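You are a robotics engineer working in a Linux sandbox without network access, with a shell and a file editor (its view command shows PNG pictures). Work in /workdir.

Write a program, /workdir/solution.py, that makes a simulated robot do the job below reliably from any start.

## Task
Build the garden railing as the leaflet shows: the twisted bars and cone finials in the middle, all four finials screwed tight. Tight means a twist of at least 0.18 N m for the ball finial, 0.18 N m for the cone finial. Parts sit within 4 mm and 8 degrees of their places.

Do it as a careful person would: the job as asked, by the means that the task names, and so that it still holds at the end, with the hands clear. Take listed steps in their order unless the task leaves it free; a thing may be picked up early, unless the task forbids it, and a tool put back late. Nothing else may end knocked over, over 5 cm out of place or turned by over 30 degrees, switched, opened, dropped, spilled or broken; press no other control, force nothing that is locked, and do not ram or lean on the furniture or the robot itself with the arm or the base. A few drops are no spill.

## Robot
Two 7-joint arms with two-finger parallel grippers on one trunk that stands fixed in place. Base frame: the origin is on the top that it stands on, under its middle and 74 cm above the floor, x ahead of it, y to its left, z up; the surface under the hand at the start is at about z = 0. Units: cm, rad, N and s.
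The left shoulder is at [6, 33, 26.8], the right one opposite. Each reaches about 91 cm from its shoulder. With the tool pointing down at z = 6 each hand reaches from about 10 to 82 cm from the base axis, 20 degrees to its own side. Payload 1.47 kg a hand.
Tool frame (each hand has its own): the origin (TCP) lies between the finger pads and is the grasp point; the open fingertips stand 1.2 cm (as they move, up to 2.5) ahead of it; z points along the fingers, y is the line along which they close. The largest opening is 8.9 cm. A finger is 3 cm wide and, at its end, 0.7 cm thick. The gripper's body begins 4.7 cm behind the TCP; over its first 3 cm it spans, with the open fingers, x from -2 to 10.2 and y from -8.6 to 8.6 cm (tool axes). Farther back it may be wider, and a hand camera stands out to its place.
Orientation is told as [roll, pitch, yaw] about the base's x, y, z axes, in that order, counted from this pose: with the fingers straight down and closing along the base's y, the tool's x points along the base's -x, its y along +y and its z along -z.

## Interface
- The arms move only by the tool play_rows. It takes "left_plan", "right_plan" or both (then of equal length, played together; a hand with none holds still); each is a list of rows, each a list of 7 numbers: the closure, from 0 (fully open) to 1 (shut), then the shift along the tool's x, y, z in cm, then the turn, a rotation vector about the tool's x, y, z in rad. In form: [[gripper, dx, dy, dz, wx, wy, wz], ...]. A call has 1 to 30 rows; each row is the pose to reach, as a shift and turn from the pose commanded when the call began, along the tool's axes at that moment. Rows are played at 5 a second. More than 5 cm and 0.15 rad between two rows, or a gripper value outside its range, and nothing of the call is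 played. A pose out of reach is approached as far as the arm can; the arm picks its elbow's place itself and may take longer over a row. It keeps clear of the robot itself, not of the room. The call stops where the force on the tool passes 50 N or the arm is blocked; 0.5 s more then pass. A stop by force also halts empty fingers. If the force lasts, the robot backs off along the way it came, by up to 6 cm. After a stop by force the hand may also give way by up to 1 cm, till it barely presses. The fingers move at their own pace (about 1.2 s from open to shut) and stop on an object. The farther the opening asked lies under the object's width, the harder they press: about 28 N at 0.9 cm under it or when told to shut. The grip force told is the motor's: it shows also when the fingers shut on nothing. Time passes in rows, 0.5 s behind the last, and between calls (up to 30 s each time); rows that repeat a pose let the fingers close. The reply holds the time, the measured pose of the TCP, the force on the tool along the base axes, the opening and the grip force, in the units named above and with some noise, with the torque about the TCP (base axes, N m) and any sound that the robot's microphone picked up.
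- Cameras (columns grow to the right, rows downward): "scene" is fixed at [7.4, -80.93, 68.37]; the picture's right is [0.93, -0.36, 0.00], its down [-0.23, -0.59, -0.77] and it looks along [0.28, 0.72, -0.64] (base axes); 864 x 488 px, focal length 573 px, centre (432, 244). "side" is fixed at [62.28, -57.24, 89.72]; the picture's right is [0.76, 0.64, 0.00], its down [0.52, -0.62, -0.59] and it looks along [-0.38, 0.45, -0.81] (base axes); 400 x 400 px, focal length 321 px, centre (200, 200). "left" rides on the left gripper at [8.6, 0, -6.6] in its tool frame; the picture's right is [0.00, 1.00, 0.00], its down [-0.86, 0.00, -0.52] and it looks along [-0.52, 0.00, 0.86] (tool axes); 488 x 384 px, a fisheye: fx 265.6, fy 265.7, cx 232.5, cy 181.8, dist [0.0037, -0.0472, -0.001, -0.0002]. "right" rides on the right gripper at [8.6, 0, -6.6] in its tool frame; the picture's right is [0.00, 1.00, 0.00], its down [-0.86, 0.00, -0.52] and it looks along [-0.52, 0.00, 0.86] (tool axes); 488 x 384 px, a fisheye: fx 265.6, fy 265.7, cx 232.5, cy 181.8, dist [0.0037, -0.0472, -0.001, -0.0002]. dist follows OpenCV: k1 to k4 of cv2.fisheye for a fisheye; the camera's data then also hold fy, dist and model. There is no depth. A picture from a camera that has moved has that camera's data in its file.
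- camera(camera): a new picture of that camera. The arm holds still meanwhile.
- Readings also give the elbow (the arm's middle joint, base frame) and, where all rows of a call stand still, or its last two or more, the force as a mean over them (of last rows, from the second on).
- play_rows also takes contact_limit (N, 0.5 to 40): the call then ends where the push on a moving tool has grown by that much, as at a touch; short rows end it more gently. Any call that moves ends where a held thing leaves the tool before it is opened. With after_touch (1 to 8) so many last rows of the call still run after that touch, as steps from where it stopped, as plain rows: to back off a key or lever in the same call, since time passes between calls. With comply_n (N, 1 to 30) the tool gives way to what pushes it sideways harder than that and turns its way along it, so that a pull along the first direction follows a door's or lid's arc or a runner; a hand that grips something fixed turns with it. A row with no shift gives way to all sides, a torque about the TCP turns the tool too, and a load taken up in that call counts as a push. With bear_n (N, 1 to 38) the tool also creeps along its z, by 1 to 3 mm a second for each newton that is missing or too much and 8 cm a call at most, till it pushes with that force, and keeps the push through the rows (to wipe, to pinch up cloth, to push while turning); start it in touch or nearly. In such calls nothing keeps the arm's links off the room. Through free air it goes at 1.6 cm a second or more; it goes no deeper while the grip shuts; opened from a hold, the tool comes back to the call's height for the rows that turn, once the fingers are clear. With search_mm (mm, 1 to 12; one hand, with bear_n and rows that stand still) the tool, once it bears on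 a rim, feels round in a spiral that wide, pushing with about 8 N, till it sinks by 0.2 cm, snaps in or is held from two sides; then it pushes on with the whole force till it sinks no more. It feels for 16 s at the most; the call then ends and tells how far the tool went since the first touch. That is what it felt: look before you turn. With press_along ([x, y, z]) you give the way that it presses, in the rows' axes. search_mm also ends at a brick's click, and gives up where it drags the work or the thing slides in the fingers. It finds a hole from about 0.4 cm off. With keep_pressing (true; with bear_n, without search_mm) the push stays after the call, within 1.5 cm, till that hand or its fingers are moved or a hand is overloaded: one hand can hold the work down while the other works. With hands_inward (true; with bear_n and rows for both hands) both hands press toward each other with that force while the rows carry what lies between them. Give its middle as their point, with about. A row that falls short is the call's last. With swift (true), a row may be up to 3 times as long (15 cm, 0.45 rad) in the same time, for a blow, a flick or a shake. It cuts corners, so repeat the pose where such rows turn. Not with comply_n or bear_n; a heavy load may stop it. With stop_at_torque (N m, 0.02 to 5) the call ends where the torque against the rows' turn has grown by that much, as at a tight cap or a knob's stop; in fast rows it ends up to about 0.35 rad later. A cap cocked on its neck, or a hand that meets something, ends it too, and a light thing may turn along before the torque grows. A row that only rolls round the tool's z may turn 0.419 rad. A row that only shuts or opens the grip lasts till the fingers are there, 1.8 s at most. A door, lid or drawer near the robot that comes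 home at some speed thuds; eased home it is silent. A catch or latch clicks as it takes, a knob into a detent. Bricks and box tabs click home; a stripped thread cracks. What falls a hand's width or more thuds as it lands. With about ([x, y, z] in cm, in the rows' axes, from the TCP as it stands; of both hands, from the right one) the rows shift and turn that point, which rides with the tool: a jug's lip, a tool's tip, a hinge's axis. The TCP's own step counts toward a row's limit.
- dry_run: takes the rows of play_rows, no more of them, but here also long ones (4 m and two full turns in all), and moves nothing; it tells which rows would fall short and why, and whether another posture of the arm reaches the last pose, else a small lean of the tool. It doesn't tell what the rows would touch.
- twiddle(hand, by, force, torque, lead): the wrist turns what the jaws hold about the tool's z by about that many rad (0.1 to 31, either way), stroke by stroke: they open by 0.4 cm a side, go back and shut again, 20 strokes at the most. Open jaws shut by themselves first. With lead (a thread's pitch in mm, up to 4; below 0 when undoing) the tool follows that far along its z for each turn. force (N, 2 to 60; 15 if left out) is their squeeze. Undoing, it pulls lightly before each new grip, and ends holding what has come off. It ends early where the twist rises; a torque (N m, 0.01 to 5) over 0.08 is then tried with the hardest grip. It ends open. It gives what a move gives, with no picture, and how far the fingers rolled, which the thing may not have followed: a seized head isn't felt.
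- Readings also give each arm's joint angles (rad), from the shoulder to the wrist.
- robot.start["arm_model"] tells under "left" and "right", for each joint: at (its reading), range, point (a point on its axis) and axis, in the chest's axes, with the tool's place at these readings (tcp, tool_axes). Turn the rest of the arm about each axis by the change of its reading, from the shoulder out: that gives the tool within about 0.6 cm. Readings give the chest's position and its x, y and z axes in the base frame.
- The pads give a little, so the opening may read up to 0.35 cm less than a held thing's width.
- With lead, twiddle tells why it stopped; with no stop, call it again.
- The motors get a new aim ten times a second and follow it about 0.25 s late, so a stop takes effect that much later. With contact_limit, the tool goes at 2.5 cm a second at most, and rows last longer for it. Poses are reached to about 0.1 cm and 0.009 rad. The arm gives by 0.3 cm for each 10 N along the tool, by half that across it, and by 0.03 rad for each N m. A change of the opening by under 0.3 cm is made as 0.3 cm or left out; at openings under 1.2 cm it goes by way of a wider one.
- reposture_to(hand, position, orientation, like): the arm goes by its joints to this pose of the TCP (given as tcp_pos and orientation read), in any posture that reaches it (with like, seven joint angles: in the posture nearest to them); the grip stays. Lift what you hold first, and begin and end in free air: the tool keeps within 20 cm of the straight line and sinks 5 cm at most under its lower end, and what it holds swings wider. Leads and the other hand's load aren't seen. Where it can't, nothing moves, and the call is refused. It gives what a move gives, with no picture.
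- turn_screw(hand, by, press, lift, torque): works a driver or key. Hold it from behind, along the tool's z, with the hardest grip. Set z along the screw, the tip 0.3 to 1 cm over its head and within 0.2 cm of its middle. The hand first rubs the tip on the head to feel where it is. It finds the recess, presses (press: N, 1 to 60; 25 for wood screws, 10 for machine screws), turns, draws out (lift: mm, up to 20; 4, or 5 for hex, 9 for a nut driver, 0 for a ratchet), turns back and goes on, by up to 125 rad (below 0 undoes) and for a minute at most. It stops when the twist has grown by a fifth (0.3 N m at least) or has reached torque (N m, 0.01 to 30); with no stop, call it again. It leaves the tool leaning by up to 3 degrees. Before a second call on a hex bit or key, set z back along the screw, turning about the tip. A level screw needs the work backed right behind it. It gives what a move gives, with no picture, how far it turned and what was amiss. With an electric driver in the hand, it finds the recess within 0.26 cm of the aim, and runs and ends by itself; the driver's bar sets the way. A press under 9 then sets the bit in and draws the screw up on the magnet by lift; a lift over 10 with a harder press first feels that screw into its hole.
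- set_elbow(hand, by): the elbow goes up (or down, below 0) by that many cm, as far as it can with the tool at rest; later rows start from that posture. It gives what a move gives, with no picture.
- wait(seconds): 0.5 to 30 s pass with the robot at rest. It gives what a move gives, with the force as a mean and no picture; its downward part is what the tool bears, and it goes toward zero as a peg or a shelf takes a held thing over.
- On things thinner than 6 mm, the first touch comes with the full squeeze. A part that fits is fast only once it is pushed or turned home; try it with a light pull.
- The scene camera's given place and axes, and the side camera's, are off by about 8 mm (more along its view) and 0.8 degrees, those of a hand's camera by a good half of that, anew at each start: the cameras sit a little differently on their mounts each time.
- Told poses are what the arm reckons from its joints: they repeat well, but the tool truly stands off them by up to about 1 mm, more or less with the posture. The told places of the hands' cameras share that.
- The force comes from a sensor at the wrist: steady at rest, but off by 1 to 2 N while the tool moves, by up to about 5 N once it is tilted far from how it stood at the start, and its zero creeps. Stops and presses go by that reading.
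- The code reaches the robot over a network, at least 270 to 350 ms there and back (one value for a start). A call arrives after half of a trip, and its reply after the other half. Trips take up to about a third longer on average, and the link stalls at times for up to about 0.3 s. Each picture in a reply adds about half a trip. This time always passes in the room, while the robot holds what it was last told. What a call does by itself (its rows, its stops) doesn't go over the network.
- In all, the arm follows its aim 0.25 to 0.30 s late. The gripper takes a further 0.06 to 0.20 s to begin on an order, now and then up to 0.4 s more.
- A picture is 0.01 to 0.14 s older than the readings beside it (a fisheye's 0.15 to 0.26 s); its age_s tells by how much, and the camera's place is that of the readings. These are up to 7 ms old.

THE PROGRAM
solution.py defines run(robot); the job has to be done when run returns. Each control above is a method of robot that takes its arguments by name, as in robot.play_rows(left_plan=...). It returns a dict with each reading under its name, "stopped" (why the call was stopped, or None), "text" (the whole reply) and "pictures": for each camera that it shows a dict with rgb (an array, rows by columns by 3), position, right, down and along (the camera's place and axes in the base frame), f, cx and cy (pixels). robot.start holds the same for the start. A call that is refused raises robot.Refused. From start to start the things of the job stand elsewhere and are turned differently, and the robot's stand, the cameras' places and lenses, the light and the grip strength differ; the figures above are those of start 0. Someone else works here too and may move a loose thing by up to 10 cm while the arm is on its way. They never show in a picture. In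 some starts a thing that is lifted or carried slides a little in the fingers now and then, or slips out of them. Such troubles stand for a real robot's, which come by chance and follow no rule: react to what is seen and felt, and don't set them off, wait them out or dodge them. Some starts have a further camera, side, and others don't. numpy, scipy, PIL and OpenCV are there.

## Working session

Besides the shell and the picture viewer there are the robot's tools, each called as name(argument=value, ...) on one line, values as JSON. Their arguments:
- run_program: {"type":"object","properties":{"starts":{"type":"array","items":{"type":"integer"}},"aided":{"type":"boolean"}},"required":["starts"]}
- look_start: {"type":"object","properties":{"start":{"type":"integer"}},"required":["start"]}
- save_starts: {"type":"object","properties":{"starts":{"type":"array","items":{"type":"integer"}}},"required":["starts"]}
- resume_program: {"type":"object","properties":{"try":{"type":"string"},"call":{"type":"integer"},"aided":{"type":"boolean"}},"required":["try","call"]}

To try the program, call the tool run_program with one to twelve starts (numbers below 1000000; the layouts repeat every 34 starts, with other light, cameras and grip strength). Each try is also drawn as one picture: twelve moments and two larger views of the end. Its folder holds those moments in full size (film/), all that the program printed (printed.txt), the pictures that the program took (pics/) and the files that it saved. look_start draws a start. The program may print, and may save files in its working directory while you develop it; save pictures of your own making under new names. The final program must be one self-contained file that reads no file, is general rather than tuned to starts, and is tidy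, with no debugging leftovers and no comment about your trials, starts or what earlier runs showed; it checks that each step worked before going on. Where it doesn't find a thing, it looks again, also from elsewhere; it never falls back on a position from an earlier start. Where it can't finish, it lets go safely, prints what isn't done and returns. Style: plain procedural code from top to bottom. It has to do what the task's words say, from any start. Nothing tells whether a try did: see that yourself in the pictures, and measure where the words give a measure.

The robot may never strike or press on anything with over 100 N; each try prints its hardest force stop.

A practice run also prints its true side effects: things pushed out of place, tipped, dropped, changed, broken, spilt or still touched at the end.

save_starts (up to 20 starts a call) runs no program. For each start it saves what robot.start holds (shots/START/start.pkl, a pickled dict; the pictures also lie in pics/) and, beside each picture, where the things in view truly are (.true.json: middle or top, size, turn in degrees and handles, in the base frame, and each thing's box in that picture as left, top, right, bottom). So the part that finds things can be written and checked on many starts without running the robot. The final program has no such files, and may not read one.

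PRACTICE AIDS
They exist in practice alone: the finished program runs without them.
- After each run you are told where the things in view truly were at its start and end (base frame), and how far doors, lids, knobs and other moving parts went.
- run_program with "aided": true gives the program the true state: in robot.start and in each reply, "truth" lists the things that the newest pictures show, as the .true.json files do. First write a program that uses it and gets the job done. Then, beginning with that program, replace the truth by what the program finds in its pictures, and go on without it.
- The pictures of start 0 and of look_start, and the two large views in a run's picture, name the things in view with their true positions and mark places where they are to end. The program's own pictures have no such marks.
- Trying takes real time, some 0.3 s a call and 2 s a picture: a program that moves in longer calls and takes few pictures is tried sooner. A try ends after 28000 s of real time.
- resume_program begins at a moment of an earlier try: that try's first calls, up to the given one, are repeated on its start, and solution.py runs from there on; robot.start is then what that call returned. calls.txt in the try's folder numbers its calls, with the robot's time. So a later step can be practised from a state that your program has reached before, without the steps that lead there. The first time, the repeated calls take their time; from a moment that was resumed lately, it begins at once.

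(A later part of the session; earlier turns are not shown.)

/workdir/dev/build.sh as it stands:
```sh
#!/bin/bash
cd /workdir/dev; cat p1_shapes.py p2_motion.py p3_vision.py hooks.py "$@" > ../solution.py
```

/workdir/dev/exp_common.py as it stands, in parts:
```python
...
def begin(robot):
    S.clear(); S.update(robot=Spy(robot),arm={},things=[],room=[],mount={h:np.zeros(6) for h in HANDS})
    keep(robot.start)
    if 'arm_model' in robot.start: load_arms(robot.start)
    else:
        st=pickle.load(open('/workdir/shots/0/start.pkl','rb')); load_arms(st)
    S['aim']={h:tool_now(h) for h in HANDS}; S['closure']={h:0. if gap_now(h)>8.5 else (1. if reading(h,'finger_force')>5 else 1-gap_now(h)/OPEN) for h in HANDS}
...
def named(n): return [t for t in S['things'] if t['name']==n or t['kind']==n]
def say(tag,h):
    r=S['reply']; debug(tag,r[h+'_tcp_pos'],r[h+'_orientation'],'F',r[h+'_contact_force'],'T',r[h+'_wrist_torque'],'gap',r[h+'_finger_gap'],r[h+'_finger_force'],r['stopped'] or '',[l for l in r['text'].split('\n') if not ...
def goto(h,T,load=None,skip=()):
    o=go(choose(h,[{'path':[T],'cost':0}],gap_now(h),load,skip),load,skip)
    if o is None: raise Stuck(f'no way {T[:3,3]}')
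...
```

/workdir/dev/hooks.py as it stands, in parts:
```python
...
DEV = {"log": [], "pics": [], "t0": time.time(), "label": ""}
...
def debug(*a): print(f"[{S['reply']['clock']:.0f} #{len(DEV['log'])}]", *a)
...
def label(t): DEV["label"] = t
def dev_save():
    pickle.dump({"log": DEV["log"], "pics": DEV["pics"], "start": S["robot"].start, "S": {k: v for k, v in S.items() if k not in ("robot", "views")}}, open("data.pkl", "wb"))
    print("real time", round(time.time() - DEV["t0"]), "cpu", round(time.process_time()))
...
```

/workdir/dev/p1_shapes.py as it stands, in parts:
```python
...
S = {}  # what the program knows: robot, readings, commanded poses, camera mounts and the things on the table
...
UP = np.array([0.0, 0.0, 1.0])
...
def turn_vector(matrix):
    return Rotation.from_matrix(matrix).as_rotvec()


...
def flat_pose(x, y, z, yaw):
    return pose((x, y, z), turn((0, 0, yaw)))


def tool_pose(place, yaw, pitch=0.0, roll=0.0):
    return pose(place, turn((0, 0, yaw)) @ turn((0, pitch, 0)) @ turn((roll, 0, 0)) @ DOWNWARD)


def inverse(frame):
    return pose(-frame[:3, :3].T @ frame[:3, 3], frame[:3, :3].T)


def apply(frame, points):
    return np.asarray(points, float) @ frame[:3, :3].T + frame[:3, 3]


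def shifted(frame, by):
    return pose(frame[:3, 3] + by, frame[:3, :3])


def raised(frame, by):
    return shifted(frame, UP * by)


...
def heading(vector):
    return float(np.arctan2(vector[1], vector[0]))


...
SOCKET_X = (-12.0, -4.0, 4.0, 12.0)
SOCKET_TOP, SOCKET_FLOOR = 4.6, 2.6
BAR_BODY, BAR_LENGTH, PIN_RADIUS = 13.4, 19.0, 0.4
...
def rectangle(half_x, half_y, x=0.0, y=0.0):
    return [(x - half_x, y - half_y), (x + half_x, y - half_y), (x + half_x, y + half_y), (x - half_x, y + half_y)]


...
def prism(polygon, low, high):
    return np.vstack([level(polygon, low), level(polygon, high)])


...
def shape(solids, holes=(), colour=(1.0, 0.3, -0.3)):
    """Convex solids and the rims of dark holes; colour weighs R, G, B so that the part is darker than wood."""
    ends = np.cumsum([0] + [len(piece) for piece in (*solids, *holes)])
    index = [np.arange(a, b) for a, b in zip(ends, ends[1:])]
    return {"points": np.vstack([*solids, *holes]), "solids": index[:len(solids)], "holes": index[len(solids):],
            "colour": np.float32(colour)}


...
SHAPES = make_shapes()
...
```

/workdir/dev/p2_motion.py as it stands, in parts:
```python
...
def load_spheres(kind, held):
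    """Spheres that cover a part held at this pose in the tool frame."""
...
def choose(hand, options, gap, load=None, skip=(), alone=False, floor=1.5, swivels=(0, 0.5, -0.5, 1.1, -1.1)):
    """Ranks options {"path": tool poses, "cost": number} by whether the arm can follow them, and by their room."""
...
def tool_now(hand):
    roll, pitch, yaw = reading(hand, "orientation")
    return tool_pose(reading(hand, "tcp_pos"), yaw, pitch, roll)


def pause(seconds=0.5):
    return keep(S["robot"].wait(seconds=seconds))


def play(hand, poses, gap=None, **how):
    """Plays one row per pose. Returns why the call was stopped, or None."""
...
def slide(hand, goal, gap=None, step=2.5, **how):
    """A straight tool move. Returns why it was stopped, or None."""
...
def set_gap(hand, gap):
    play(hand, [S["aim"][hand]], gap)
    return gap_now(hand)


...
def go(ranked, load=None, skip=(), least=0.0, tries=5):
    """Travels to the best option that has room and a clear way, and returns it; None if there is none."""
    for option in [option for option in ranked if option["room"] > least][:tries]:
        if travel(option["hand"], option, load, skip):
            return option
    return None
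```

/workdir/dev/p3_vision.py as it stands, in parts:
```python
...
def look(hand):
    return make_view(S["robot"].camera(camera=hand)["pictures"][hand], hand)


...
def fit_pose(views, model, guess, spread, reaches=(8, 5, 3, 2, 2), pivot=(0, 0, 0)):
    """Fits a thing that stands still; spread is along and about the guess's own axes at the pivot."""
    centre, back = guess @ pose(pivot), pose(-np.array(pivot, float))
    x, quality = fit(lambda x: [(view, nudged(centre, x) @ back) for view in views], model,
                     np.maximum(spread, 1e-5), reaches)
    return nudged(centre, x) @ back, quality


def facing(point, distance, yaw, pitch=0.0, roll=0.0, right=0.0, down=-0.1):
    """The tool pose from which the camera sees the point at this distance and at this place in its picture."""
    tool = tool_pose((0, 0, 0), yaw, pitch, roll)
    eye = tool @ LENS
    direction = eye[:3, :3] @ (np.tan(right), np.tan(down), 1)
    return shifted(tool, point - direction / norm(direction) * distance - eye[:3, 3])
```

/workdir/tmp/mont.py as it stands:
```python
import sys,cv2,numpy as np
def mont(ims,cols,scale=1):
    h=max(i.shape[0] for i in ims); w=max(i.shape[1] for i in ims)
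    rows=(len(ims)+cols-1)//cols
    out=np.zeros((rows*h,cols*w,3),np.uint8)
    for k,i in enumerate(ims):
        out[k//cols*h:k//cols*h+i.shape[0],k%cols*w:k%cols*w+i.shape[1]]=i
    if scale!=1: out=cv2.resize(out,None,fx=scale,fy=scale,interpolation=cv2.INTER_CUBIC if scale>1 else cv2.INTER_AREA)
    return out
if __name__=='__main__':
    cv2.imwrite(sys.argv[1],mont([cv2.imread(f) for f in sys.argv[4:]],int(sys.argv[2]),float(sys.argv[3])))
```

```bash
cd /workdir; cat dev/p3_vision.py dev/hooks.py dev/exp_common.py dev/e1.py
```

```text
# ---------------------------------------------------------------- pictures and outline fits

def make_view(picture, hand=None):
    left, _, right = np.linalg.svd(np.array([picture["right"], picture["down"], picture["along"]], float).T)
    view = {key: picture[key] for key in ("f", "fy", "cx", "cy", "dist", "rgb") if key in picture}
    view.update(hand=hand, told=pose(picture["position"], left @ right))
    view["eye"] = view["told"]
    view["image"] = cv2.GaussianBlur(np.float32(picture["rgb"]), (0, 0), 0.6)
    view["free"] = np.ones(view["image"].shape[:2], np.uint8)
    if hand:
        view.update(tool=tool_now(hand), gap=gap_now(hand))
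        remount(view)
    return view


def remount(view):
    """Applies the hand's camera correction and masks the gripper and the dark corners of the lens."""
    view["eye"] = nudged(view["told"], S["mount"][view["hand"]])
    rows, columns = np.indices(view["free"].shape)
    lit = np.hypot(columns - view["cx"], rows - view["cy"]) < 0.96 * view["f"]
    gripper = shape([*finger_solids(view["gap"]), PALM])
    covered = silhouette(view, apply(view["tool"], gripper["points"]), gripper)
    margin = 7 if S["mount"][view["hand"]].any() else 31
    view["free"] = np.uint8(lit & (cv2.dilate(covered, np.ones((margin, margin), np.uint8)) == 0))


def look(hand):
    return make_view(S["robot"].camera(camera=hand)["pictures"][hand], hand)


def project(view, points):
    local = (points - view["eye"][:3, 3]) @ view["eye"][:3, :3]
    if "dist" in view:
        radius = np.maximum(np.hypot(local[..., 0], local[..., 1]), 1e-9)
        angle = np.arctan2(radius, local[..., 2])
        square, k = np.minimum(angle, 1.2) ** 2, view["dist"]
        scale = angle * (1 + square * (k[0] + square * (k[1] + square * (k[2] + square * k[3])))) / radius
    else:
        scale = 1 / np.maximum(local[..., 2], 1e-3)
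    return np.stack([view["f"] * local[..., 0] * scale + view["cx"],
                     view.get("fy", view["f"]) * local[..., 1] * scale + view["cy"]], -1)


def rays(view, pixels):
    plane = (np.asarray(pixels, float) - (view["cx"], view["cy"])) / (view["f"], view.get("fy", view["f"]))
    radius = np.maximum(np.linalg.norm(plane, axis=-1), 1e-9)
    angle = np.arctan(radius)
    if "dist" in view:
        k = view["dist"]
        for _ in range(8):
            square = np.minimum(angle, 1.2) ** 2
            angle = radius / (1 + square * (k[0] + square * (k[1] + square * (k[2] + square * k[3]))))
    local = np.concatenate([plane * (np.sin(angle) / radius)[..., None], np.cos(angle)[..., None]], -1)
    return local @ view["eye"][:3, :3].T


def at_height(view, pixels, height):
    direction, eye = rays(view, pixels), view["eye"][:3, 3]
    return eye + direction * ((height - eye[2]) / np.minimum(direction[..., 2], -1e-3))[..., None]


def sample(image, pixels):
    pixels = np.float32(np.clip(pixels, -1e4, 1e4))
    return cv2.remap(image, pixels[..., 0], pixels[..., 1], cv2.INTER_LINEAR, borderMode=cv2.BORDER_CONSTANT)


def hull(view, points, index):
    """The corners of a convex solid that make its outline, in order."""
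    out = points[index] - view["eye"][:3, 3]
    ahead = out.mean(0) / norm(out.mean(0))
    if (out @ ahead).min() < 0.2 or ahead @ view["eye"][:3, 2] < 0.05:
        return None
    right = np.cross(view["eye"][:3, 1], ahead)
    flat = np.stack([out @ right, out @ np.cross(ahead, right)], 1) / (out @ ahead)[:, None]
    return index[cv2.convexHull(np.float32(flat * 1000), returnPoints=False).ravel()]


def silhouette(view, points, model, zoom=1, hulls=None):
    mask = np.zeros(np.array(view["free"].shape) * zoom, np.uint8)
    shares = np.linspace(0, 1, 7)[None, :-1, None]
    for corners in hulls or [hull(view, points, index) for index in model["solids"]]:
        if corners is not None:
            line = points[corners][:, None] * (1 - shares) + points[np.roll(corners, -1)][:, None] * shares
            polygon = np.clip((project(view, line.reshape(-1, 3)) + 0.5) * zoom - 0.5, -1e4, 1e4)
            cv2.fillPoly(mask, [np.int32(np.round(polygon * 16))], 1, cv2.LINE_8, 4)
    return mask


def stations(view, points, loop, step, is_hole):
    after = np.roll(loop, -1)
    lengths = np.clip(np.linalg.norm(project(view, points[loop]) - project(view, points[after]), axis=1), 1e-6, 600)
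    ends = np.r_[0, np.cumsum(lengths)]
    marks = np.arange(step / 2, ends[-1], step)
    k = np.searchsorted(ends, marks) - 1
    return loop[k], after[k], (marks - ends[k]) / lengths[k], np.full(len(k), is_hole)


def outline(view, points, model, step=2.5):
    """Stations on the visible outline and hole rims: corners, share between them, hole flag, pixel, outward normal."""
    hulls = [hull(view, points, index) for index in model["solids"]]
    pieces = [stations(view, points, corners, step, False) for corners in hulls if corners is not None]
    pieces += [stations(view, points, rim[::-1], step * 0.6, True) for rim in model["holes"]
               if cv2.contourArea(np.float32(project(view, points[rim])), True) < -8]
    if not sum(len(piece[0]) for piece in pieces):
        return None
    first, second, share, is_hole = (np.concatenate(column) for column in zip(*pieces))
    places = points[first] + (points[second] - points[first]) * share[:, None]
    pixels = project(view, places)
    tangent = project(view, places + (points[second] - points[first]) * 1e-3) - pixels
    normal = tangent[:, ::-1] * (1, -1) / np.maximum(np.linalg.norm(tangent, axis=1), 1e-12)[:, None]
    outside = pixels[:, None] + normal[:, None] * np.array([[1.2], [3.0]])
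    seen = is_hole | (sample(silhouette(view, points, model, 2, hulls), outside * 2 + 0.5).max(1) == 0)
    seen &= sample(view["free"], pixels[:, None] + normal[:, None] * np.array([[-2.0], [3.0]])).min(1) > 0
    if not seen.any():
        return None
    return tuple(column[seen] for column in (first, second, share[:, None], is_hole, pixels, normal))


def edge_offsets(view, pixels, normal, is_hole, reach, colour):
    """How far along each normal the picture's edge lies, and how clear it is (0 to 1)."""
    offsets = np.arange(-reach - 1, reach + 1.01, 0.5)
    profile = sample(view["image"], pixels[:, None] + normal[:, None] * offsets[:, None])
    value = np.where(is_hole[:, None], profile.mean(2), profile @ colour)
    slope, offsets = value[:, 2:] - value[:, :-2], offsets[1:-1]
    peaks = (slope[:, 1:-1] >= slope[:, 2:]) & (slope[:, 1:-1] >= slope[:, :-2])
    score = slope[:, 1:-1] * np.exp(-0.5 * (offsets[1:-1] / reach) ** 2) * peaks
    k, rows = score.argmax(1) + 1, np.arange(len(score))
    before, peak, after = slope[rows, k - 1], slope[rows, k], slope[rows, k + 1]
    fine = np.clip(0.5 * (before - after) / np.minimum(before - 2 * peak + after, -1e-6), -1, 1)
    full = np.where(is_hole, 5.0, 10.0)
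    return offsets[k] + 0.5 * fine, np.clip(peak / full, 0, 1) * (score.max(1) > full / 4)


def fit(arrange, model, spread, reaches=(8, 5, 3, 2, 2)):
    """Finds the numbers x for which arrange(x), a list of (view, pose of the model), matches the pictures' edges.

    spread says how far each number may be from zero. Returns x and the share of the outline that lies on edges.
    """
    spread = np.array(spread, float)
    x, quality = np.zeros(len(spread)), 0.0
    for reach in reaches:
        found = []
        for k, (view, frame) in enumerate(arrange(x)):
            marks = outline(view, apply(frame, model["points"]), model)
            if marks:
                first, second, share, is_hole, pixels, normal = marks
                offset, weight = edge_offsets(view, pixels, normal, is_hole, reach, model["colour"])
                own = model["points"][first] * (1 - share) + model["points"][second] * share
                found.append((k, own, normal, (pixels * normal).sum(1) + offset, weight))
        if sum(len(entry[1]) for entry in found) < 8:
            return x, 0.0

        def misses(numbers):
            scene = arrange(numbers)
            return np.concatenate([(project(scene[k][0], apply(scene[k][1], own)) * normal).sum(1) - edge
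                                   for k, own, normal, edge, _ in found])

        clear, miss = np.concatenate([entry[4] for entry in found]), misses(x)
        jacobian = np.stack([(misses(x + unit * 1e-4) - miss) / 1e-4 for unit in np.eye(len(x))], 1)
        step = np.zeros(len(x))
        for width in (reach, reach / 2, reach / 3, reach / 4, reach / 4):
            weight = clear / (1 + ((miss + jacobian @ step) / width) ** 2) ** 2
            step = -np.linalg.solve(jacobian.T @ (jacobian * weight[:, None]) + np.diag(spread ** -2),
                                    jacobian.T @ (weight * miss) + x / spread ** 2)
        x += step
        quality = float(np.mean((abs(miss + jacobian @ step) < 0.9) & (clear > 0)))
    return x, quality


def fit_pose(views, model, guess, spread, reaches=(8, 5, 3, 2, 2), pivot=(0, 0, 0)):
    """Fits a thing that stands still; spread is along and about the guess's own axes at the pivot."""
    centre, back = guess @ pose(pivot), pose(-np.array(pivot, float))
    x, quality = fit(lambda x: [(view, nudged(centre, x) @ back) for view in views], model,
                     np.maximum(spread, 1e-5), reaches)
    return nudged(centre, x) @ back, quality


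def facing(point, distance, yaw, pitch=0.0, roll=0.0, right=0.0, down=-0.1):
    """The tool pose from which the camera sees the point at this distance and at this place in its picture."""
    tool = tool_pose((0, 0, 0), yaw, pitch, roll)
    eye = tool @ LENS
    direction = eye[:3, :3] @ (np.tan(right), np.tan(down), 1)
    return shifted(tool, point - direction / norm(direction) * distance - eye[:3, 3])


# DEV-BEGIN
import pickle, time
DEV = {"log": [], "pics": [], "t0": time.time(), "label": ""}
np.set_printoptions(precision=3, suppress=True, linewidth=200)
def debug(*a): print(f"[{S['reply']['clock']:.0f} #{len(DEV['log'])}]", *a)
class Spy:
    def __init__(s, r): s.r = r; s.Refused = r.Refused; s.start = r.start
    def __getattr__(s, n):
        def f(**k):
            try: rep = getattr(s.r, n)(**k)
            except s.Refused as e:
                DEV["log"].append({"call": n, "args": k, "refused": str(e)}); raise
            DEV["log"].append({a: b for a, b in rep.items() if a != "pictures"} | {"call": n, "args": k})
            if "truth" in rep: DEV["truth"] = rep["truth"]
            return rep
        return f
_look = look
def look(hand):
    v = _look(hand)
    DEV["pics"].append({k: x for k, x in v.items() if k not in ("image", "free")} | {"label": DEV["label"], "call": len(DEV["log"]), "truth": DEV.get("truth")})
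    return v
def label(t): DEV["label"] = t
def dev_save():
    pickle.dump({"log": DEV["log"], "pics": DEV["pics"], "start": S["robot"].start, "S": {k: v for k, v in S.items() if k not in ("robot", "views")}}, open("data.pkl", "wb"))
    print("real time", round(time.time() - DEV["t0"]), "cpu", round(time.process_time()))
# DEV-END

KIND={'foot rail':'foot','plain bar':'bar','twisted bar':'bar','copper knuckle':'knuckle','straight rail':'straight','scrolled rail':'scrolled','ball finial':'ball','cone finial':'cone','bar block':'block','rail rest':'rest'}
HALF={'foot':2.3,'bar':9.5,'knuckle':1.5,'straight':.4,'scrolled':1.6,'ball':1.95,'cone':2.75,'block':2,'rest':.6}
def true_pose(t):
    k=KIND[t['name']]; y=np.radians(t['yaw']); R=turn((0,0,y))@turn((np.radians(t['tilt']),0,0))
    return pose(np.array(t['centre'])-R[:,2]*HALF[k],R)
def begin(robot):
    S.clear(); S.update(robot=Spy(robot),arm={},things=[],room=[],mount={h:np.zeros(6) for h in HANDS})
    keep(robot.start)
    if 'arm_model' in robot.start: load_arms(robot.start)
    else:
        st=pickle.load(open('/workdir/shots/0/start.pkl','rb')); load_arms(st)
    S['aim']={h:tool_now(h) for h in HANDS}; S['closure']={h:0. if gap_now(h)>8.5 else (1. if reading(h,'finger_force')>5 else 1-gap_now(h)/OPEN) for h in HANDS}
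def truth_things(tr):
    S['things']=[{'kind':KIND[t['name']],'name':t['name'],'pose':true_pose(t)} for t in tr if t['name'] in KIND]
    S['room']=[(pose((66,3,13)),(10,21,13.5),0),(pose((85,0,50)),(10,200,100),0),(pose((0,80,50)),(200,10,100),0)]
def named(n): return [t for t in S['things'] if t['name']==n or t['kind']==n]
def say(tag,h):
    r=S['reply']; debug(tag,r[h+'_tcp_pos'],r[h+'_orientation'],'F',r[h+'_contact_force'],'T',r[h+'_wrist_torque'],'gap',r[h+'_finger_gap'],r[h+'_finger_force'],r['stopped'] or '',[l for l in r['text'].split('\n') if not l.startswith(('clock','left','right','chest'))])
def goto(h,T,load=None,skip=()):
    o=go(choose(h,[{'path':[T],'cost':0}],gap_now(h),load,skip),load,skip)
    if o is None: raise Stuck(f'no way {T[:3,3]}')
def calibrate(h,foot):
    c=foot['pose'][:3,3]+UP*2; az=heading(c-shoulder(h)); sg=1 if h=='left' else -1; V=[]
    for rel,pitch,roll,right in ((.9,.5,0,.35),(.9,-.1,0,-.3),(2.3,.3,.35,0),(3.7,.55,0,-.3),(3.7,0,0,.3),(5.2,.3,-.35,0)):
        opts=[{'path':[facing(c,d,az+sg*(rel+a),pitch,roll,right)],'cost':abs(a)+(d-30)*.1} for a in(0,.3,-.3) for d in(30,34,38)]
        if go(choose(h,opts,OPEN),least=1): V.append(look(h)); pause(); DEV['pics'][-1]['after']=tool_now(h)
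    def arr(x): return [(dict(v,eye=nudged(v['told'],x[3:9])),nudged(foot['pose'],(x[0],x[1],0,0,0,x[2]))) for v in V]
    x,q=fit(arr,SHAPES['foot'],[1,1,.1]+[.5]*3+[.01]*3,(12,8,6,4,3,2,2))
    S['mount'][h]=x[3:9]; foot['pose']=arr(x)[0][1]; debug('cal',h,len(V),x,q,foot['pose'][:3,3],np.degrees(heading(foot['pose'][:3,0])))
def run(robot):
    begin(robot); truth_things(robot.start['truth'])
    try: main()
    finally: dev_save()
def main():
    foot=named('foot')[0]
    goto('left',tool_pose((28,48,36),1.6)); say('park','left')
    calibrate('right',foot)
    goto('right',tool_pose((28,-48,36),-1.6))
    calibrate('left',foot)
    h='left'
    rng=np.random.default_rng(0); T=tool_pose((30,15,25),1.0); goto(h,T); E=[]
    for k in range(16):
        G=shifted(T,np.r_[rng.uniform(-.3,.3,2),(k%2)*.6]); slide(h,G,step=.2 if k>=8 else 2.5); a=tool_now(h); pause(); b=tool_now(h)
        print(k,a[:3,3]-G[:3,3],turn_vector(a[:3,:3]@G[:3,:3].T),b[:3,3]-a[:3,3],turn_vector(b[:3,:3]@a[:3,:3].T))
    # bar
    bar=min(named('twisted bar'),key=lambda t:t['pose'][1,3]); B=bar['pose']; top=apply(B,(0,0,19)); yaw=heading(B[:3,0])
    G=[tool_pose(top-UP*2.9,yaw+k*np.pi) for k in(0,1)]
    set_gap(h,3.5)
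    o=go(choose(h,[{'path':[raised(g,8),g],'cost':0} for g in G],3.5,skip=[bar])); g=o['path'][1]; label('bar'); look(h)
    slide(h,g,contact_limit=5); say('down',h); look(h); set_gap(h,0); say('grip',h); look(h)
    held=inverse(tool_now(h))@B
    slide(h,raised(g,6)); say('lift',h); pause(); say('lift',h); look(h)
    load=load_spheres('bar',held); bar['pose']=None
    F=foot['pose']
    opts=[]
    for k in range(4):
        P=F@flat_pose(4,0,SOCKET_TOP+1,k*np.pi/2)@inverse(held); opts.append({'path':[shifted(P,F[:3,1]*5+UP*1),P],'cost':0 if k%2 else 1})
    o=go(choose(h,opts,.8,load),load); pause(); v=look(h); say('near',h)
    body=shape([prism(rectangle(.6,.6),0,BAR_BODY)])
    B2,q=fit_pose([v],body,v['tool']@held,(.3,.1,.02,.01,.02,.05),(4,3,2,2),pivot=(0,0,16)); held2=inverse(v['tool'])@B2
    debug('in hand',held[:3,3],held2[:3,3],q,turn_vector(held[:3,:3].T@held2[:3,:3]))
    F2,q=fit_pose([v],SHAPES['foot'],F,(.3,.3,0,0,0,.02),(3,2,2)); debug('foot',F2[:3,3],q)
    k=np.round(heading(inverse(F2)[:3,:3]@B2[:3,0])/(np.pi/2))
    P=F2@flat_pose(4,0,SOCKET_TOP+.6,k*np.pi/2)@inverse(held2)
    slide(h,P); pause(); look(h); debug('err',(inverse(F2)@tool_now(h)@held2)[:3,3])
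    s=slide(h,raised(P,-3.2),step=.3,contact_limit=3); say('ins',h); debug('at',(inverse(F2)@tool_now(h)@held2)[:3,3]); look(h)
    pause(); say('w',h)
    if (tool_now(h)@held2)[2,3]>4.2:
        play(h,[S['aim'][h]]*3,bear_n=6,search_mm=3); say('search',h); debug('at',(inverse(F2)@tool_now(h)@held2)[:3,3]); look(h)
    play(h,[S['aim'][h]]*8,bear_n=10); say('bear',h); debug('at',(inverse(F2)@tool_now(h)@held2)[:3,3]); look(h)
    set_gap(h,3.5); slide(h,raised(S['aim'][h],8)); look(h)
    debug([t for t in DEV['truth'] if 'bar' in t['name']])
```

View /workdir/start0/pics/000_scene.png

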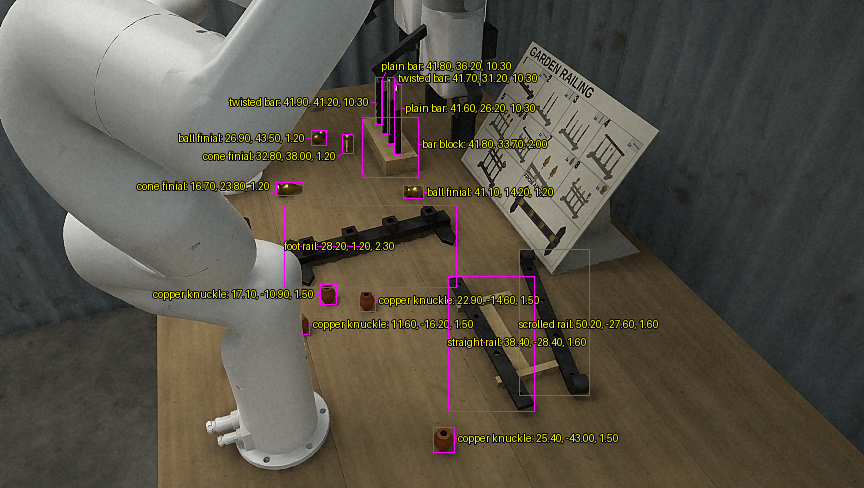

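```bash
cd /workdir; cat runs/006_start0/printed.txt | tail -22 | cut -c1-400; python3 -c "
import json
d=json.load(open('shots/0/pics/000_scene.true.json')) if True else 0
print(type(d))
for t in (d if isinstance(d,list) else d['things']): print({k:v for k,v in t.items() if k!='box'})
"; ls shots/0/pics; ls runs/006_start0
```

```text
9 [ 0.02  -0.044 -0.01 ] [ 0.001 -0.003  0.002] [ 0.01  0.01 -0.01] [0.    0.    0.001]
10 [-0.007 -0.005  0.   ] [-0.    -0.002  0.002] [0.01 0.01 0.01] [ 0.001 -0.001  0.001]
11 [ 0.038  0.042 -0.03 ] [ 0.001 -0.003  0.003] [-0.01 -0.02 -0.01] [0. 0. 0.]
12 [-0.019 -0.03  -0.03 ] [ 0.001 -0.003  0.002] [0.   0.01 0.01] [0.001 0.001 0.002]
13 [ 0.042  0.011 -0.02 ] [ 0.001 -0.002  0.004] [-0.01 -0.02 -0.01] [0. 0. 0.]
14 [-0.031 -0.02   0.   ] [ 0.001 -0.003  0.002] [0.01 0.02 0.01] [-0.     0.     0.002]
15 [-0.003  0.017 -0.04 ] [ 0.001 -0.003  0.002] [0. 0. 0.] [-0.     0.     0.002]
[136 #83] down [41.72, 31.2, 16.89] [-0.002, 0.0, 1.553] F [-0.1, 0.0, -0.1] T [-0.02, -0.01, 0.01] gap 3.52 0.1  []
[139 #85] grip [41.71, 31.2, 16.92] [-0.002, 0.0, 1.553] F [0.1, 0.1, -0.1] T [-0.03, 0.01, 0.0] gap 0.79 27.9  []
[141 #87] lift [41.68, 31.17, 22.88] [0.0, 0.0, 1.553] F [0.1, 0.1, -1.8] T [-0.01, 0.03, 0.0] gap 0.79 27.2  []
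[142 #88] lift [41.71, 31.18, 22.88] [-0.002, 0.0, 1.553] F [0.1, 0.0, -1.5] T [-0.01, 0.03, 0.01] gap 0.79 27.8  []
[150 #94] near [24.57, -4.18, 22.7] [-0.002, 0.0, 1.644] F [0.1, 0.0, -1.3] T [0.0, 0.03, 0.01] gap 0.79 28.2  []
[150 #94] in hand [ 0.     0.042 16.12 ] [-0.139  0.021 16.119] 0.6666666666666666 [-0.003  0.01   0.014]
[150 #94] foot [28.171  1.119 -0.   ] 0.8220140515222483
[154 #97] err [ 4.042 -0.027  5.14 ]
[158 #98] ins [24.16, 0.85, 18.14] [-0.007, 0.012, 1.634] F [-0.1, 0.2, -1.3] T [-0.04, 0.01, 0.01] gap 0.79 28.5  []
[158 #98] at [3.928 0.019 2.021]
[160 #100] w [24.16, 0.85, 18.12] [-0.007, 0.012, 1.634] F [-0.2, 0.1, -1.3] T [-0.03, 0.0, 0.0] gap 0.79 28.1  []
[162 #101] bear [24.23, 0.63, 17.28] [-0.005, 0.016, 1.635] F [-1.0, 1.8, 8.7] T [0.06, 0.16, 0.02] gap 0.79 28.0  []
[162 #101] at [3.908 0.308 1.161]
[166 #105] [{'name': 'plain bar', 'centre': [41.8, 36.2, 10.3], 'size': [1.2, 1.2, 19.0], 'yaw': -91.0, 'tilt': 0, 'foot_top_z': [0.8, 19.8]}, {'name': 'twisted bar', 'centre': [41.9, 41.2, 10.3], 'size': [1.5, 1.5, 19.0], 'yaw': -91.0, 'tilt': 0, 'foot_top_z': [0.8, 19.8]}, {'name': 'twisted bar', 'centre': [24.2, 0.9, 10.7], 'size': [1.5, 1.5, 19.0], 'yaw': -86.0, 'tilt': 0, 'foot_top_z': [1.2, 
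real time 151 cpu 2
<class 'dict'>
{'name': 'foot rail', 'centre': [28.2, 1.2, 2.3], 'size': [32.0, 13.6, 4.6], 'yaw': -176.0, 'tilt': 0, 'foot_top_z': [0.0, 4.6]}
{'name': 'plain bar', 'centre': [41.8, 36.2, 10.3], 'size': [1.2, 1.2, 19.0], 'yaw': -91.0, 'tilt': 0, 'foot_top_z': [0.8, 19.8]}
{'name': 'copper knuckle', 'centre': [11.6, -16.2, 1.5], 'size': [2.7, 2.7, 3.0], 'yaw': 59.0, 'tilt': 0, 'foot_top_z': [0.0, 3.0]}
{'name': 'twisted bar', 'centre': [41.9, 41.2, 10.3], 'size': [1.5, 1.5, 19.0], 'yaw': -91.0, 'tilt': 0, 'foot_top_z': [0.8, 19.8]}
{'name': 'copper knuckle', 'centre': [22.9, -14.6, 1.5], 'size': [2.7, 2.7, 3.0], 'yaw': 48.0, 'tilt': 0, 'foot_top_z': [0.0, 3.0]}
{'name': 'twisted bar', 'centre': [41.7, 31.2, 10.3], 'size': [1.5, 1.5, 19.0], 'yaw': -91.0, 'tilt': 0, 'foot_top_z': [0.8, 19.8]}
{'name': 'copper knuckle', 'centre': [25.4, -43.0, 1.5], 'size': [2.7, 2.7, 3.0], 'yaw': -121.0, 'tilt': 0, 'foot_top_z': [0.0, 3.0]}
{'name': 'plain bar', 'centre': [41.6, 26.2, 10.3], 'size': [1.2, 1.2, 19.0], 'yaw': -91.0, 'tilt': 0, 'foot_top_z': [0.8, 19.8]}
{'name': 'copper knuckle', 'centre': [17.1, -10.9, 1.5], 'size': [2.7, 2.7, 3.0], 'yaw': 127.0, 'tilt': 0, 'foot_top_z': [0.0, 3.0]}
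{'name': 'straight rail', 'centre': [38.4, -28.4, 1.6], 'size': [27.6, 2.4, 0.8], 'yaw': -91.0, 'tilt': 0, 'foot_top_z': [1.2, 2.0]}
{'name': 'scrolled rail', 'centre': [50.2, -27.6, 1.6], 'size': [31.2, 2.4, 3.2], 'yaw': 77.0, 'tilt': 0, 'foot_top_z': [0.0, 3.2]}
{'name': 'ball finial', 'centre': [41.1, 14.2, 1.2], 'size': [2.7, 2.6, 3.9], 'yaw': 62.0, 'tilt': 87, 'foot_top_z': [-0.1, 2.6]}
{'name': 'cone finial', 'centre': [32.8, 38.0, 1.2], 'size': [2.7, 2.6, 5.5], 'yaw': -18.0, 'tilt': 101, 'foot_top_z': [-0.6, 2.9]}
{'name': 'cone finial', 'centre': [16.7, 23.8, 1.2], 'size': [2.7, 2.6, 5.5], 'yaw': 96.0, 'tilt': 101, 'foot_top_z': [-0.6, 2.9]}
{'name': 'ball finial', 'centre': [26.9, 43.5, 1.2], 'size': [2.7, 2.6, 3.9], 'yaw': -36.0, 'tilt': 87, 'foot_top_z': [-0.1, 2.6]}
{'name': 'bar block', 'centre': [41.8, 33.7, 2.0], 'size': [21.0, 7.5, 4.0], 'yaw': -91.0, 'tilt': 0, 'foot_top_z': [0.0, 4.0]}
000_left.json
000_left.png
000_left.true.json
000_right.json
000_right.png
000_right.true.json
000_scene.json
000_scene.png
000_scene.true.json
000_side.json
000_side.png
000_side.true.json
calls.txt
data.pkl
film
film.png
pics
printed.txt
solution.py
```

```bash
cd /workdir; sed -i 's/SOCKET_TOP, SOCKET_FLOOR = 4.6, 2.6/SOCKET_TOP, SOCKET_FLOOR = 4.6, 1.2/' dev/p1_shapes.py
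cat >> dev/exp_common.py <<'EOF'
def restore(run_dir):
    d=pickle.load(open(f'/workdir/runs/{run_dir}/data.pkl','rb'))
    for k in ('mount','things','room'): S[k]=d['S'][k]
    return d
def tr(name): return [(t['centre'],t['yaw'],t['tilt']) for t in DEV['truth'] if name in t['name']]
EOF
cat > dev/e2.py <<'EOF'
def run(robot):
    begin(robot); restore('006_start0')
    try: main()
    finally: dev_save()
def put_bar(h,bar,x,foot,test):
    B=bar['pose']; top=apply(B,(0,0,19)); yaw=heading(B[:3,0])
    G=[tool_pose(top-UP*2.9,yaw+k*np.pi) for k in(0,1)]
    set_gap(h,3.5)
    o=go(choose(h,[{'path':[raised(g,8),g],'cost':0} for g in G],3.5,skip=[bar])); g=o['path'][1]; label('bar'); look(h)
    slide(h,g,contact_limit=5); set_gap(h,0); say('grip',h); look(h)
    held=inverse(tool_now(h))@B
    slide(h,raised(g,6))
    load=load_spheres('bar',held); bar['pose']=None
    F=foot['pose']; opts=[]
    for k in range(4):
        P=F@flat_pose(x,0,SOCKET_TOP+1,k*np.pi/2)@inverse(held); opts+=[{'path':[shifted(P,F[:3,1]*5*s+UP*1),P],'cost':0 if k%2 else 1} for s in (1,-1)]
    o=go(choose(h,opts,.8,load),load); pause(); v=look(h)
    body=shape([prism(rectangle(.6,.6),0,BAR_BODY)])
    B2,q=fit_pose([v],body,v['tool']@held,(.3,.1,.02,.01,.02,.05),(4,3,2,2),pivot=(0,0,16)); held2=inverse(v['tool'])@B2
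    debug('in hand',held[:3,3],held2[:3,3],q,turn_vector(held[:3,:3].T@held2[:3,:3]))
    F2,q=fit_pose([v],SHAPES['foot'],F,(.3,.3,0,0,0,.02),(3,2,2)); debug('foot',F2[:3,3],q)
    k=np.round(heading(inverse(F2)[:3,:3]@B2[:3,0])/(np.pi/2))
    P=F2@flat_pose(x,0,SOCKET_TOP+.6,k*np.pi/2)@inverse(held2)
    slide(h,P); pause(); look(h)
    at=lambda:(inverse(F2)@tool_now(h)@held2)[:3,3]
    s=slide(h,raised(P,-4.4),step=.3,contact_limit=3); say('ins',h); debug('at',at()); look(h)
    if at()[2]>4.2:
        play(h,[S['aim'][h]]*3,bear_n=6,search_mm=3); say('search',h); debug('at',at()); look(h)
    if test==1:
        slide(h,raised(S['aim'][h],.6),step=.1,contact_limit=4); say('pull',h); debug('at',at())
        slide(h,raised(S['aim'][h],-1.2),step=.1,contact_limit=15); say('push',h); debug('at',at())
        slide(h,raised(S['aim'][h],1.0),step=.1); say('pull',h); debug('at',at())
        slide(h,raised(S['aim'][h],-1.2),step=.1,contact_limit=2); say('push',h); debug('at',at())
    if test==2:
        A=S['aim'][h]
        for d in (.2,.4,.6): slide(h,shifted(A,F2[:3,1]*d)); say(f'side{d}',h)
    set_gap(h,3.5); slide(h,raised(S['aim'][h],8)); look(h)
    bar['pose']=F2@flat_pose(x,0,1.2,0); debug(tr('bar'))
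def main():
    foot=named('foot')[0]; h='left'
    for t in named('bar'):
        if t['pose'] is None: t['pose']=foot['pose']@flat_pose(4,0,1.2,0); t['done']=1
    todo=[t for t in named('twisted bar') if 'done' not in t]+named('plain bar')
    for bar,x,test in zip(todo,(-4,12,-12),(1,2,0)): put_bar(h,bar,x,foot,test)
    F=foot['pose']; label('pins')
    for yaw in (0,np.pi/2,np.pi,-np.pi/2):
        opts=[{'path':[facing(apply(F,(0,0,16)),d,heading(F[:3,0])+yaw+a,p)],'cost':abs(a)+abs(p-.3)} for d in(22,26) for p in(0,.3) for a in(0,.3,-.3)]
        if go(choose(h,opts,3.5),least=1): look(h)
    goto('left',tool_pose((28,48,36),1.6))
EOF
dev/build.sh exp_common.py e2.py
```

```text
(no output)
```

resume_program(try="006_start0", call=105, aided=true)

```text
start 0: the program ran to its end; ended at 320 s after 80 calls; force stops 0; side effects: none; picture: runs/007_start0/film.png
truly, at the start (base frame, cm): foot rail middle [28.2, 1.2, 2.3], turned -176.0 degrees; plain bar middle [41.8, 36.2, 10.3], turned -91.0 degrees; copper knuckle middle [11.6, -16.2, 1.5], turned 59.0 degrees; twisted bar middle [41.9, 41.2, 10.3], turned -91.0 degrees; copper knuckle middle [22.9, -14.6, 1.5], turned 48.0 degrees; twisted bar middle [41.7, 31.2, 10.3], turned -91.0 degrees; copper knuckle middle [25.4, -43.0, 1.5], turned -121.0 degrees; plain bar middle [41.6, 26.2, 10.3], turned -91.0 degrees; copper knuckle middle [17.1, -10.9, 1.5], turned 127.0 degrees; straight rail middle [38.4, -28.4, 1.6], turned -91.0 degrees; scrolled rail middle [50.2, -27.6, 1.6], turned 77.0 degrees; ball finial middle [41.1, 14.2, 1.2], turned 62.0 degrees; cone finial middle [32.8, 38.0, 1.2], turned -18.0 degrees; cone finial middle [16.7, 23.8, 1.2], turned 96.0 degrees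; ball finial middle [26.9, 43.5, 1.2], turned -36.0 degrees; bar block middle [41.8, 33.7, 2.0], turned -91.0 degrees
truly, at the end (base frame, cm): foot rail middle [28.2, 1.0, 2.3], turned -175.0 degrees; plain bar middle [16.2, 0.0, 10.7], turned 95.0 degrees; copper knuckle middle [11.6, -16.2, 1.5], turned 59.0 degrees; twisted bar middle [32.1, 1.4, 10.7], turned -85.0 degrees; copper knuckle middle [22.9, -14.6, 1.5], turned 48.0 degrees; twisted bar middle [24.2, 0.7, 10.7], turned -85.0 degrees; copper knuckle middle [25.4, -43.0, 1.5], turned -121.0 degrees; plain bar middle [40.1, 2.1, 10.7], turned -85.0 degrees; copper knuckle middle [17.1, -10.9, 1.5], turned 127.0 degrees; straight rail middle [38.4, -28.4, 1.6], turned -91.0 degrees; scrolled rail middle [50.2, -27.6, 1.6], turned 77.0 degrees; ball finial middle [41.1, 14.2, 1.2], turned 62.0 degrees; cone finial middle [32.8, 38.0, 1.2], turned -18.0 degrees; cone finial middle [16.7, 23.8, 1.2], turned 96.0 degrees; ball finial middle [26.9, 43.5, 1.2], turned -36.0 degrees; bar block middle [41.7, 33.7, 2.0], turned -91.0 degrees
["stopped in row 12 (left hand): the force on the tool changed by as much as was asked; the commanded pose now lies on the row's line, as far along as the tool got"]
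[227 #25] at [-3.99  -0.007  4.5  ]
[230 #28] [([41.8, 36.2, 10.3], -91.0, 0), ([32.2, 1.5, 10.7], -85.0, 0), ([24.2, 0.9, 10.7], -86.0, 0), ([41.6, 26.2, 10.3], -91.0, 0)]
[241 #33] grip [41.82, 36.24, 16.87] [-0.002, 0.0, -1.588] F [-0.1, 0.1, 0.5] T [0.0, -0.03, 0.01] gap 0.79 27.8  []
[251 #40] in hand [-0.04   0.013 16.07 ] [-0.116  0.019 16.07 ] 0.7066666666666667 [-0.001  0.003  0.002]
[251 #40] foot [28.192  1.107 -0.   ] 0.6792929292929293
[259 #44] ins [16.29, 0.0, 17.38] [0.002, -0.007, 1.65] F [0.1, 0.4, -1.2] T [-0.05, 0.01, 0.01] gap 0.79 27.7 stopped in row 15 (left hand): the force on the tool changed by as much as was asked; the commanded pose now lies on the row's line, as far along as the tool got ["stopped in row 15 (left hand): the force on the tool changed by as much as was asked; the commanded pose now lies on the row's line, as far along as the tool got"]
[259 #44] at [12.003 -0.05   1.311]
[261 #46] side0.2 [16.3, -0.04, 17.38] [-0.002, -0.007, 1.65] F [0.0, 4.5, 0.9] T [0.06, 0.03, 0.01] gap 0.79 27.2  []
[262 #47] side0.4 [16.26, -0.15, 17.38] [-0.002, -0.009, 1.651] F [0.0, 6.2, 0.5] T [0.14, 0.0, 0.0] gap 0.79 27.9  []
[263 #48] side0.6 [16.28, -0.41, 17.38] [0.0, -0.009, 1.651] F [-0.8, 6.0, 0.5] T [0.12, 0.06, 0.02] gap 0.79 28.0  []
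[267 #51] [([16.2, 0.0, 10.7], 95.0, 0), ([32.1, 1.4, 10.7], -85.0, 0), ([24.2, 0.7, 10.7], -85.0, 0), ([41.6, 26.2, 10.3], -91.0, 0)]
[279 #56] grip [41.66, 26.22, 16.88] [-0.002, 0.002, -1.59] F [0.1, 0.1, 0.5] T [-0.02, -0.01, 0.0] gap 0.79 27.7  []
[288 #63] in hand [-0.053 -0.027 16.08 ] [-0.223  0.037 16.08 ] 0.9459459459459459 [-0.     0.003 -0.001]
[288 #63] foot [28.159  0.979  0.   ] 0.8205128205128205
[296 #67] ins [40.12, 2.23, 17.29] [0.0, -0.001, -1.482] F [0.1, 0.0, -1.6] T [-0.03, 0.01, 0.01] gap 0.79 28.0 stopped in row 15 (left hand): the force on the tool changed by as much as was asked; the commanded pose now lies on the row's line, as far along as the tool got ["stopped in row 15 (left hand): the force on the tool changed by as much as was asked; the commanded pose now lies on the row's line, as far along as the tool got"]
[296 #67] at [-12.063   0.034   1.21 ]
[300 #71] [([16.2, 0.0, 10.7], 95.0, 0), ([32.1, 1.4, 10.7], -85.0, 0), ([24.2, 0.7, 10.7], -85.0, 0), ([40.1, 2.1, 10.7], -85.0, 0)]
real time 288 cpu 2
```

```bash
cd /workdir; head -22 runs/007_start0/printed.txt | cut -c1-260; python3 - <<'EOF'
import re
s=open('dev/exp_common.py').read()
s=s.replace("r['stopped'] or '',[l for l in r['text'].split('\\n') if not l.startswith(('clock','left','right','chest'))])","(r['stopped'] or '')[:60],[l for l in r['text'].split('\\n') if not l.startswith(('clock','left','right','chest','stopped in'))])")
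open('dev/exp_common.py','w').write(s)
EOF
cat tmp/show.py; python3 tmp/show.py runs/007_start0/data.pkl 'pins' 2 1.5
```

```text
[180 #7] grip [41.91, 41.2, 16.91] [0.002, -0.005, -1.588] F [0.1, 0.0, 0.4] T [-0.02, 0.01, 0.01] gap 0.79 27.5  []
[190 #14] in hand [ 0.08  -0.042 16.11 ] [ 0.157 -0.058 16.109] 0.7866666666666666 [ 0.001 -0.004  0.005]
[190 #14] foot [28.219  1.116  0.   ] 0.9025844930417495
[196 #18] ins [32.27, 1.24, 20.84] [0.002, -0.002, -1.503] F [0.3, 0.0, -1.3] T [-0.02, 0.05, 0.0] gap 0.79 28.3 stopped in row 4 (left hand): the force on the tool changed by as much as was asked; the commanded pose now lies on the row's line, as far along as
[196 #18] at [-4.024  0.056  4.731]
[214 #20] search [32.2, 1.33, 20.62] [0.002, -0.002, -1.504] F [-0.4, 0.6, 4.8] T [-0.01, 0.09, -0.03] gap 0.79 27.9  ['the left tool went since the first touch: [-0.11, 0.18, -0.21]']
[214 #20] at [-3.961 -0.039  4.511]
[217 #22] pull [32.26, 1.41, 20.87] [0.003, -0.001, -1.503] F [0.0, 0.0, -1.5] T [-0.01, 0.0, 0.0] gap 0.79 28.3  []
[217 #22] at [-4.043 -0.131  4.761]
[221 #23] push [32.29, 1.25, 20.59] [-0.002, -0.005, -1.505] F [0.1, 0.0, -1.5] T [-0.04, 0.06, 0.0] gap 0.79 28.1 stopped in row 12 (left hand): the force on the tool changed by as much as was asked; the commanded pose now lies on the row's line, as far along
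[221 #23] at [-3.98   0.095  4.481]
[224 #24] pull [32.25, 1.41, 21.59] [0.0, -0.005, -1.505] F [0.0, 0.2, -1.5] T [-0.05, 0.0, 0.01] gap 0.79 27.7  []
[224 #24] at [-3.985 -0.068  5.48 ]
[227 #25] push [32.26, 1.35, 20.61] [0.0, -0.005, -1.505] F [0.0, 0.0, -1.2] T [-0.03, -0.01, 0.0] gap 0.79 27.7 stopped in row 12 (left hand): the force on the tool changed by as much as was asked; the commanded pose now lies on the row's line, as far along a
[227 #25] at [-3.99  -0.007  4.5  ]
[230 #28] [([41.8, 36.2, 10.3], -91.0, 0), ([32.2, 1.5, 10.7], -85.0, 0), ([24.2, 0.9, 10.7], -86.0, 0), ([41.6, 26.2, 10.3], -91.0, 0)]
[241 #33] grip [41.82, 36.24, 16.87] [-0.002, 0.0, -1.588] F [-0.1, 0.1, 0.5] T [0.0, -0.03, 0.01] gap 0.79 27.8  []
[251 #40] in hand [-0.04   0.013 16.07 ] [-0.116  0.019 16.07 ] 0.7066666666666667 [-0.001  0.003  0.002]
[251 #40] foot [28.192  1.107 -0.   ] 0.6792929292929293
[259 #44] ins [16.29, 0.0, 17.38] [0.002, -0.007, 1.65] F [0.1, 0.4, -1.2] T [-0.05, 0.01, 0.01] gap 0.79 27.7 stopped in row 15 (left hand): the force on the tool changed by as much as was asked; the commanded pose now lies on the row's line, as far along as 
[259 #44] at [12.003 -0.05   1.311]
[261 #46] side0.2 [16.3, -0.04, 17.38] [-0.002, -0.007, 1.65] F [0.0, 4.5, 0.9] T [0.06, 0.03, 0.01] gap 0.79 27.2  []
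import sys,pickle,cv2,re
sys.path.insert(0,'/workdir/tmp')
from mont import mont
d=pickle.load(open(sys.argv[1],'rb'))
ims=[]
for i,p in enumerate(d['pics']):
    if re.search(sys.argv[2],f"{i}:{p['hand']}:{p['label']}"):
        im=p['rgb'][:,:,::-1].copy(); cv2.putText(im,f"{i} {p['hand']} {p['label']}",(150,375),0,.5,(0,0,255),1); ims.append(im)
cv2.imwrite('/workdir/tmp/a.png',mont(ims,int(sys.argv[3]),float(sys.argv[4])))
```

View /workdir/tmp/a.png

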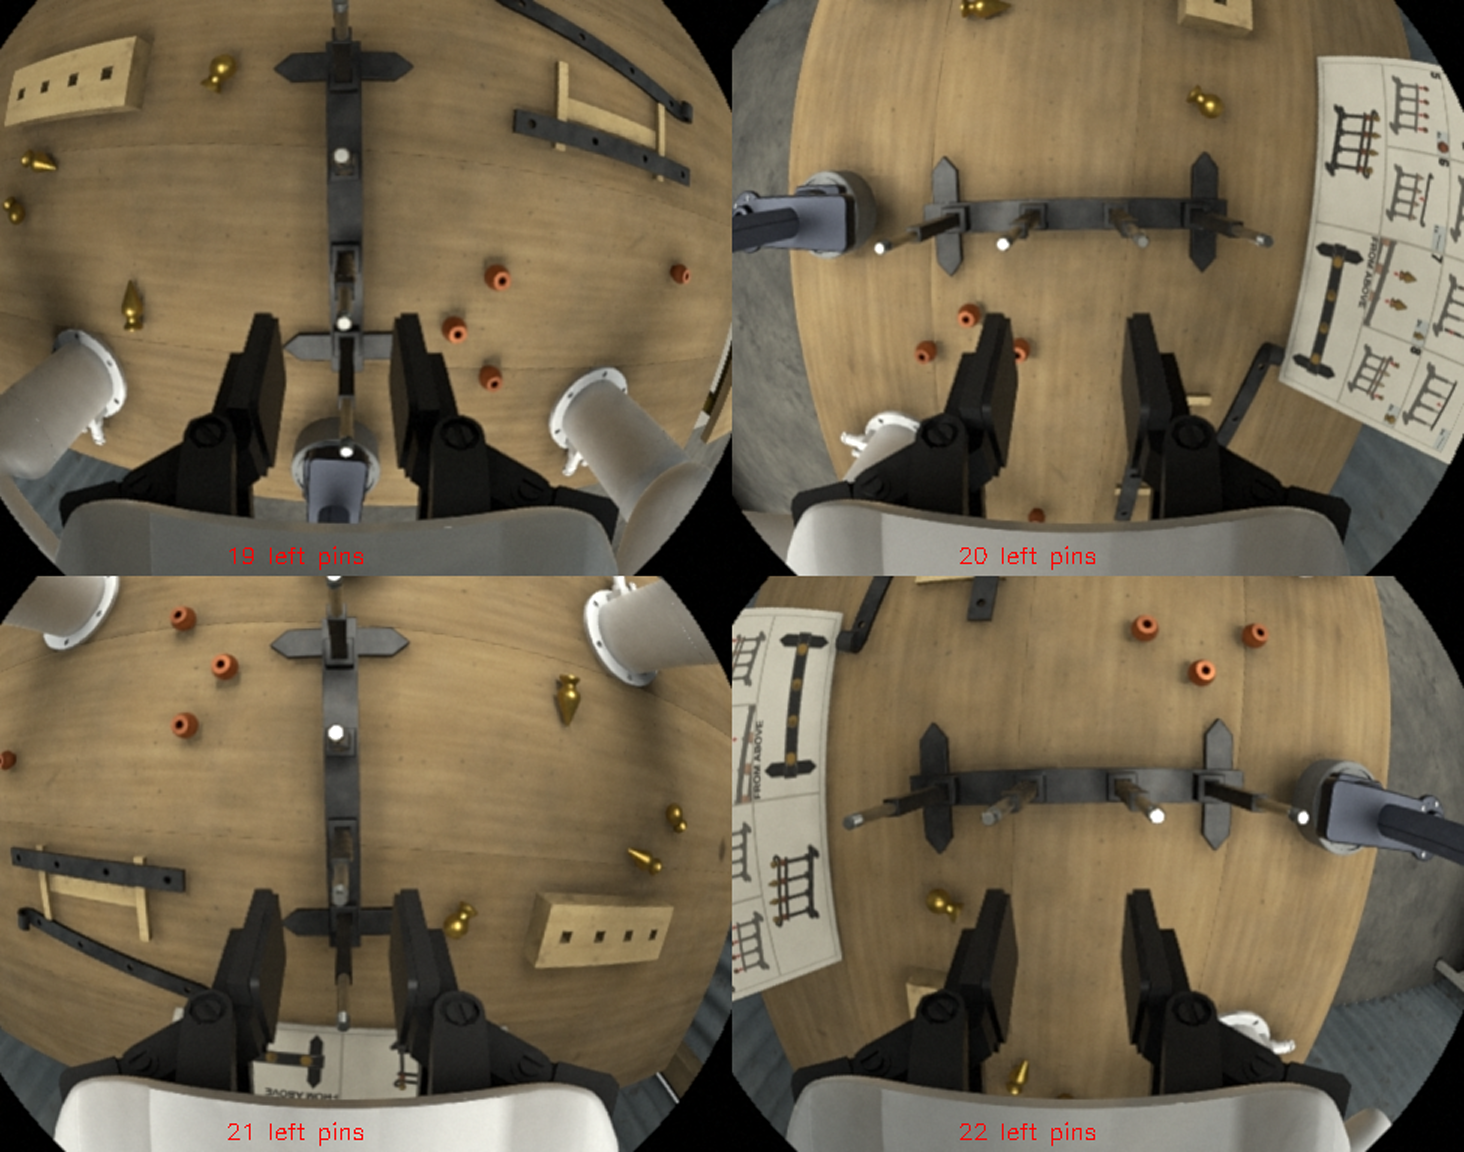

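```bash
cd /workdir; cat > tmp/crop.py <<'EOF'
import sys,pickle,cv2,numpy as np
sys.path.insert(0,'/workdir/tmp')
from mont import mont
# crop.py run idxs x0,y0,x1,y1 cols scale [gamma]
d=pickle.load(open(f'/workdir/runs/{sys.argv[1]}/data.pkl','rb'))
x0,y0,x1,y1=map(int,sys.argv[3].split(',')); sc=float(sys.argv[5]); g=float(sys.argv[6]) if len(sys.argv)>6 else 1
ims=[]
for i in map(int,sys.argv[2].split(',')):
    p=d['pics'][i]; im=p['rgb'][y0:y1,x0:x1,::-1]
    im=np.uint8(255*(im/255.)**g); im=cv2.resize(im,None,fx=sc,fy=sc,interpolation=cv2.INTER_CUBIC)
    cv2.putText(im,f"{i} {p['label']}",(5,15),0,.5,(0,0,255),1); ims.append(im)
cv2.imwrite('/workdir/tmp/a.png',mont(ims,int(sys.argv[4]),1))
EOF
python3 tmp/crop.py 007_start0 1,2,3,4,5,9,10,11 170,90,310,310 4 2.8 0.6
```

```text
(no output)
```

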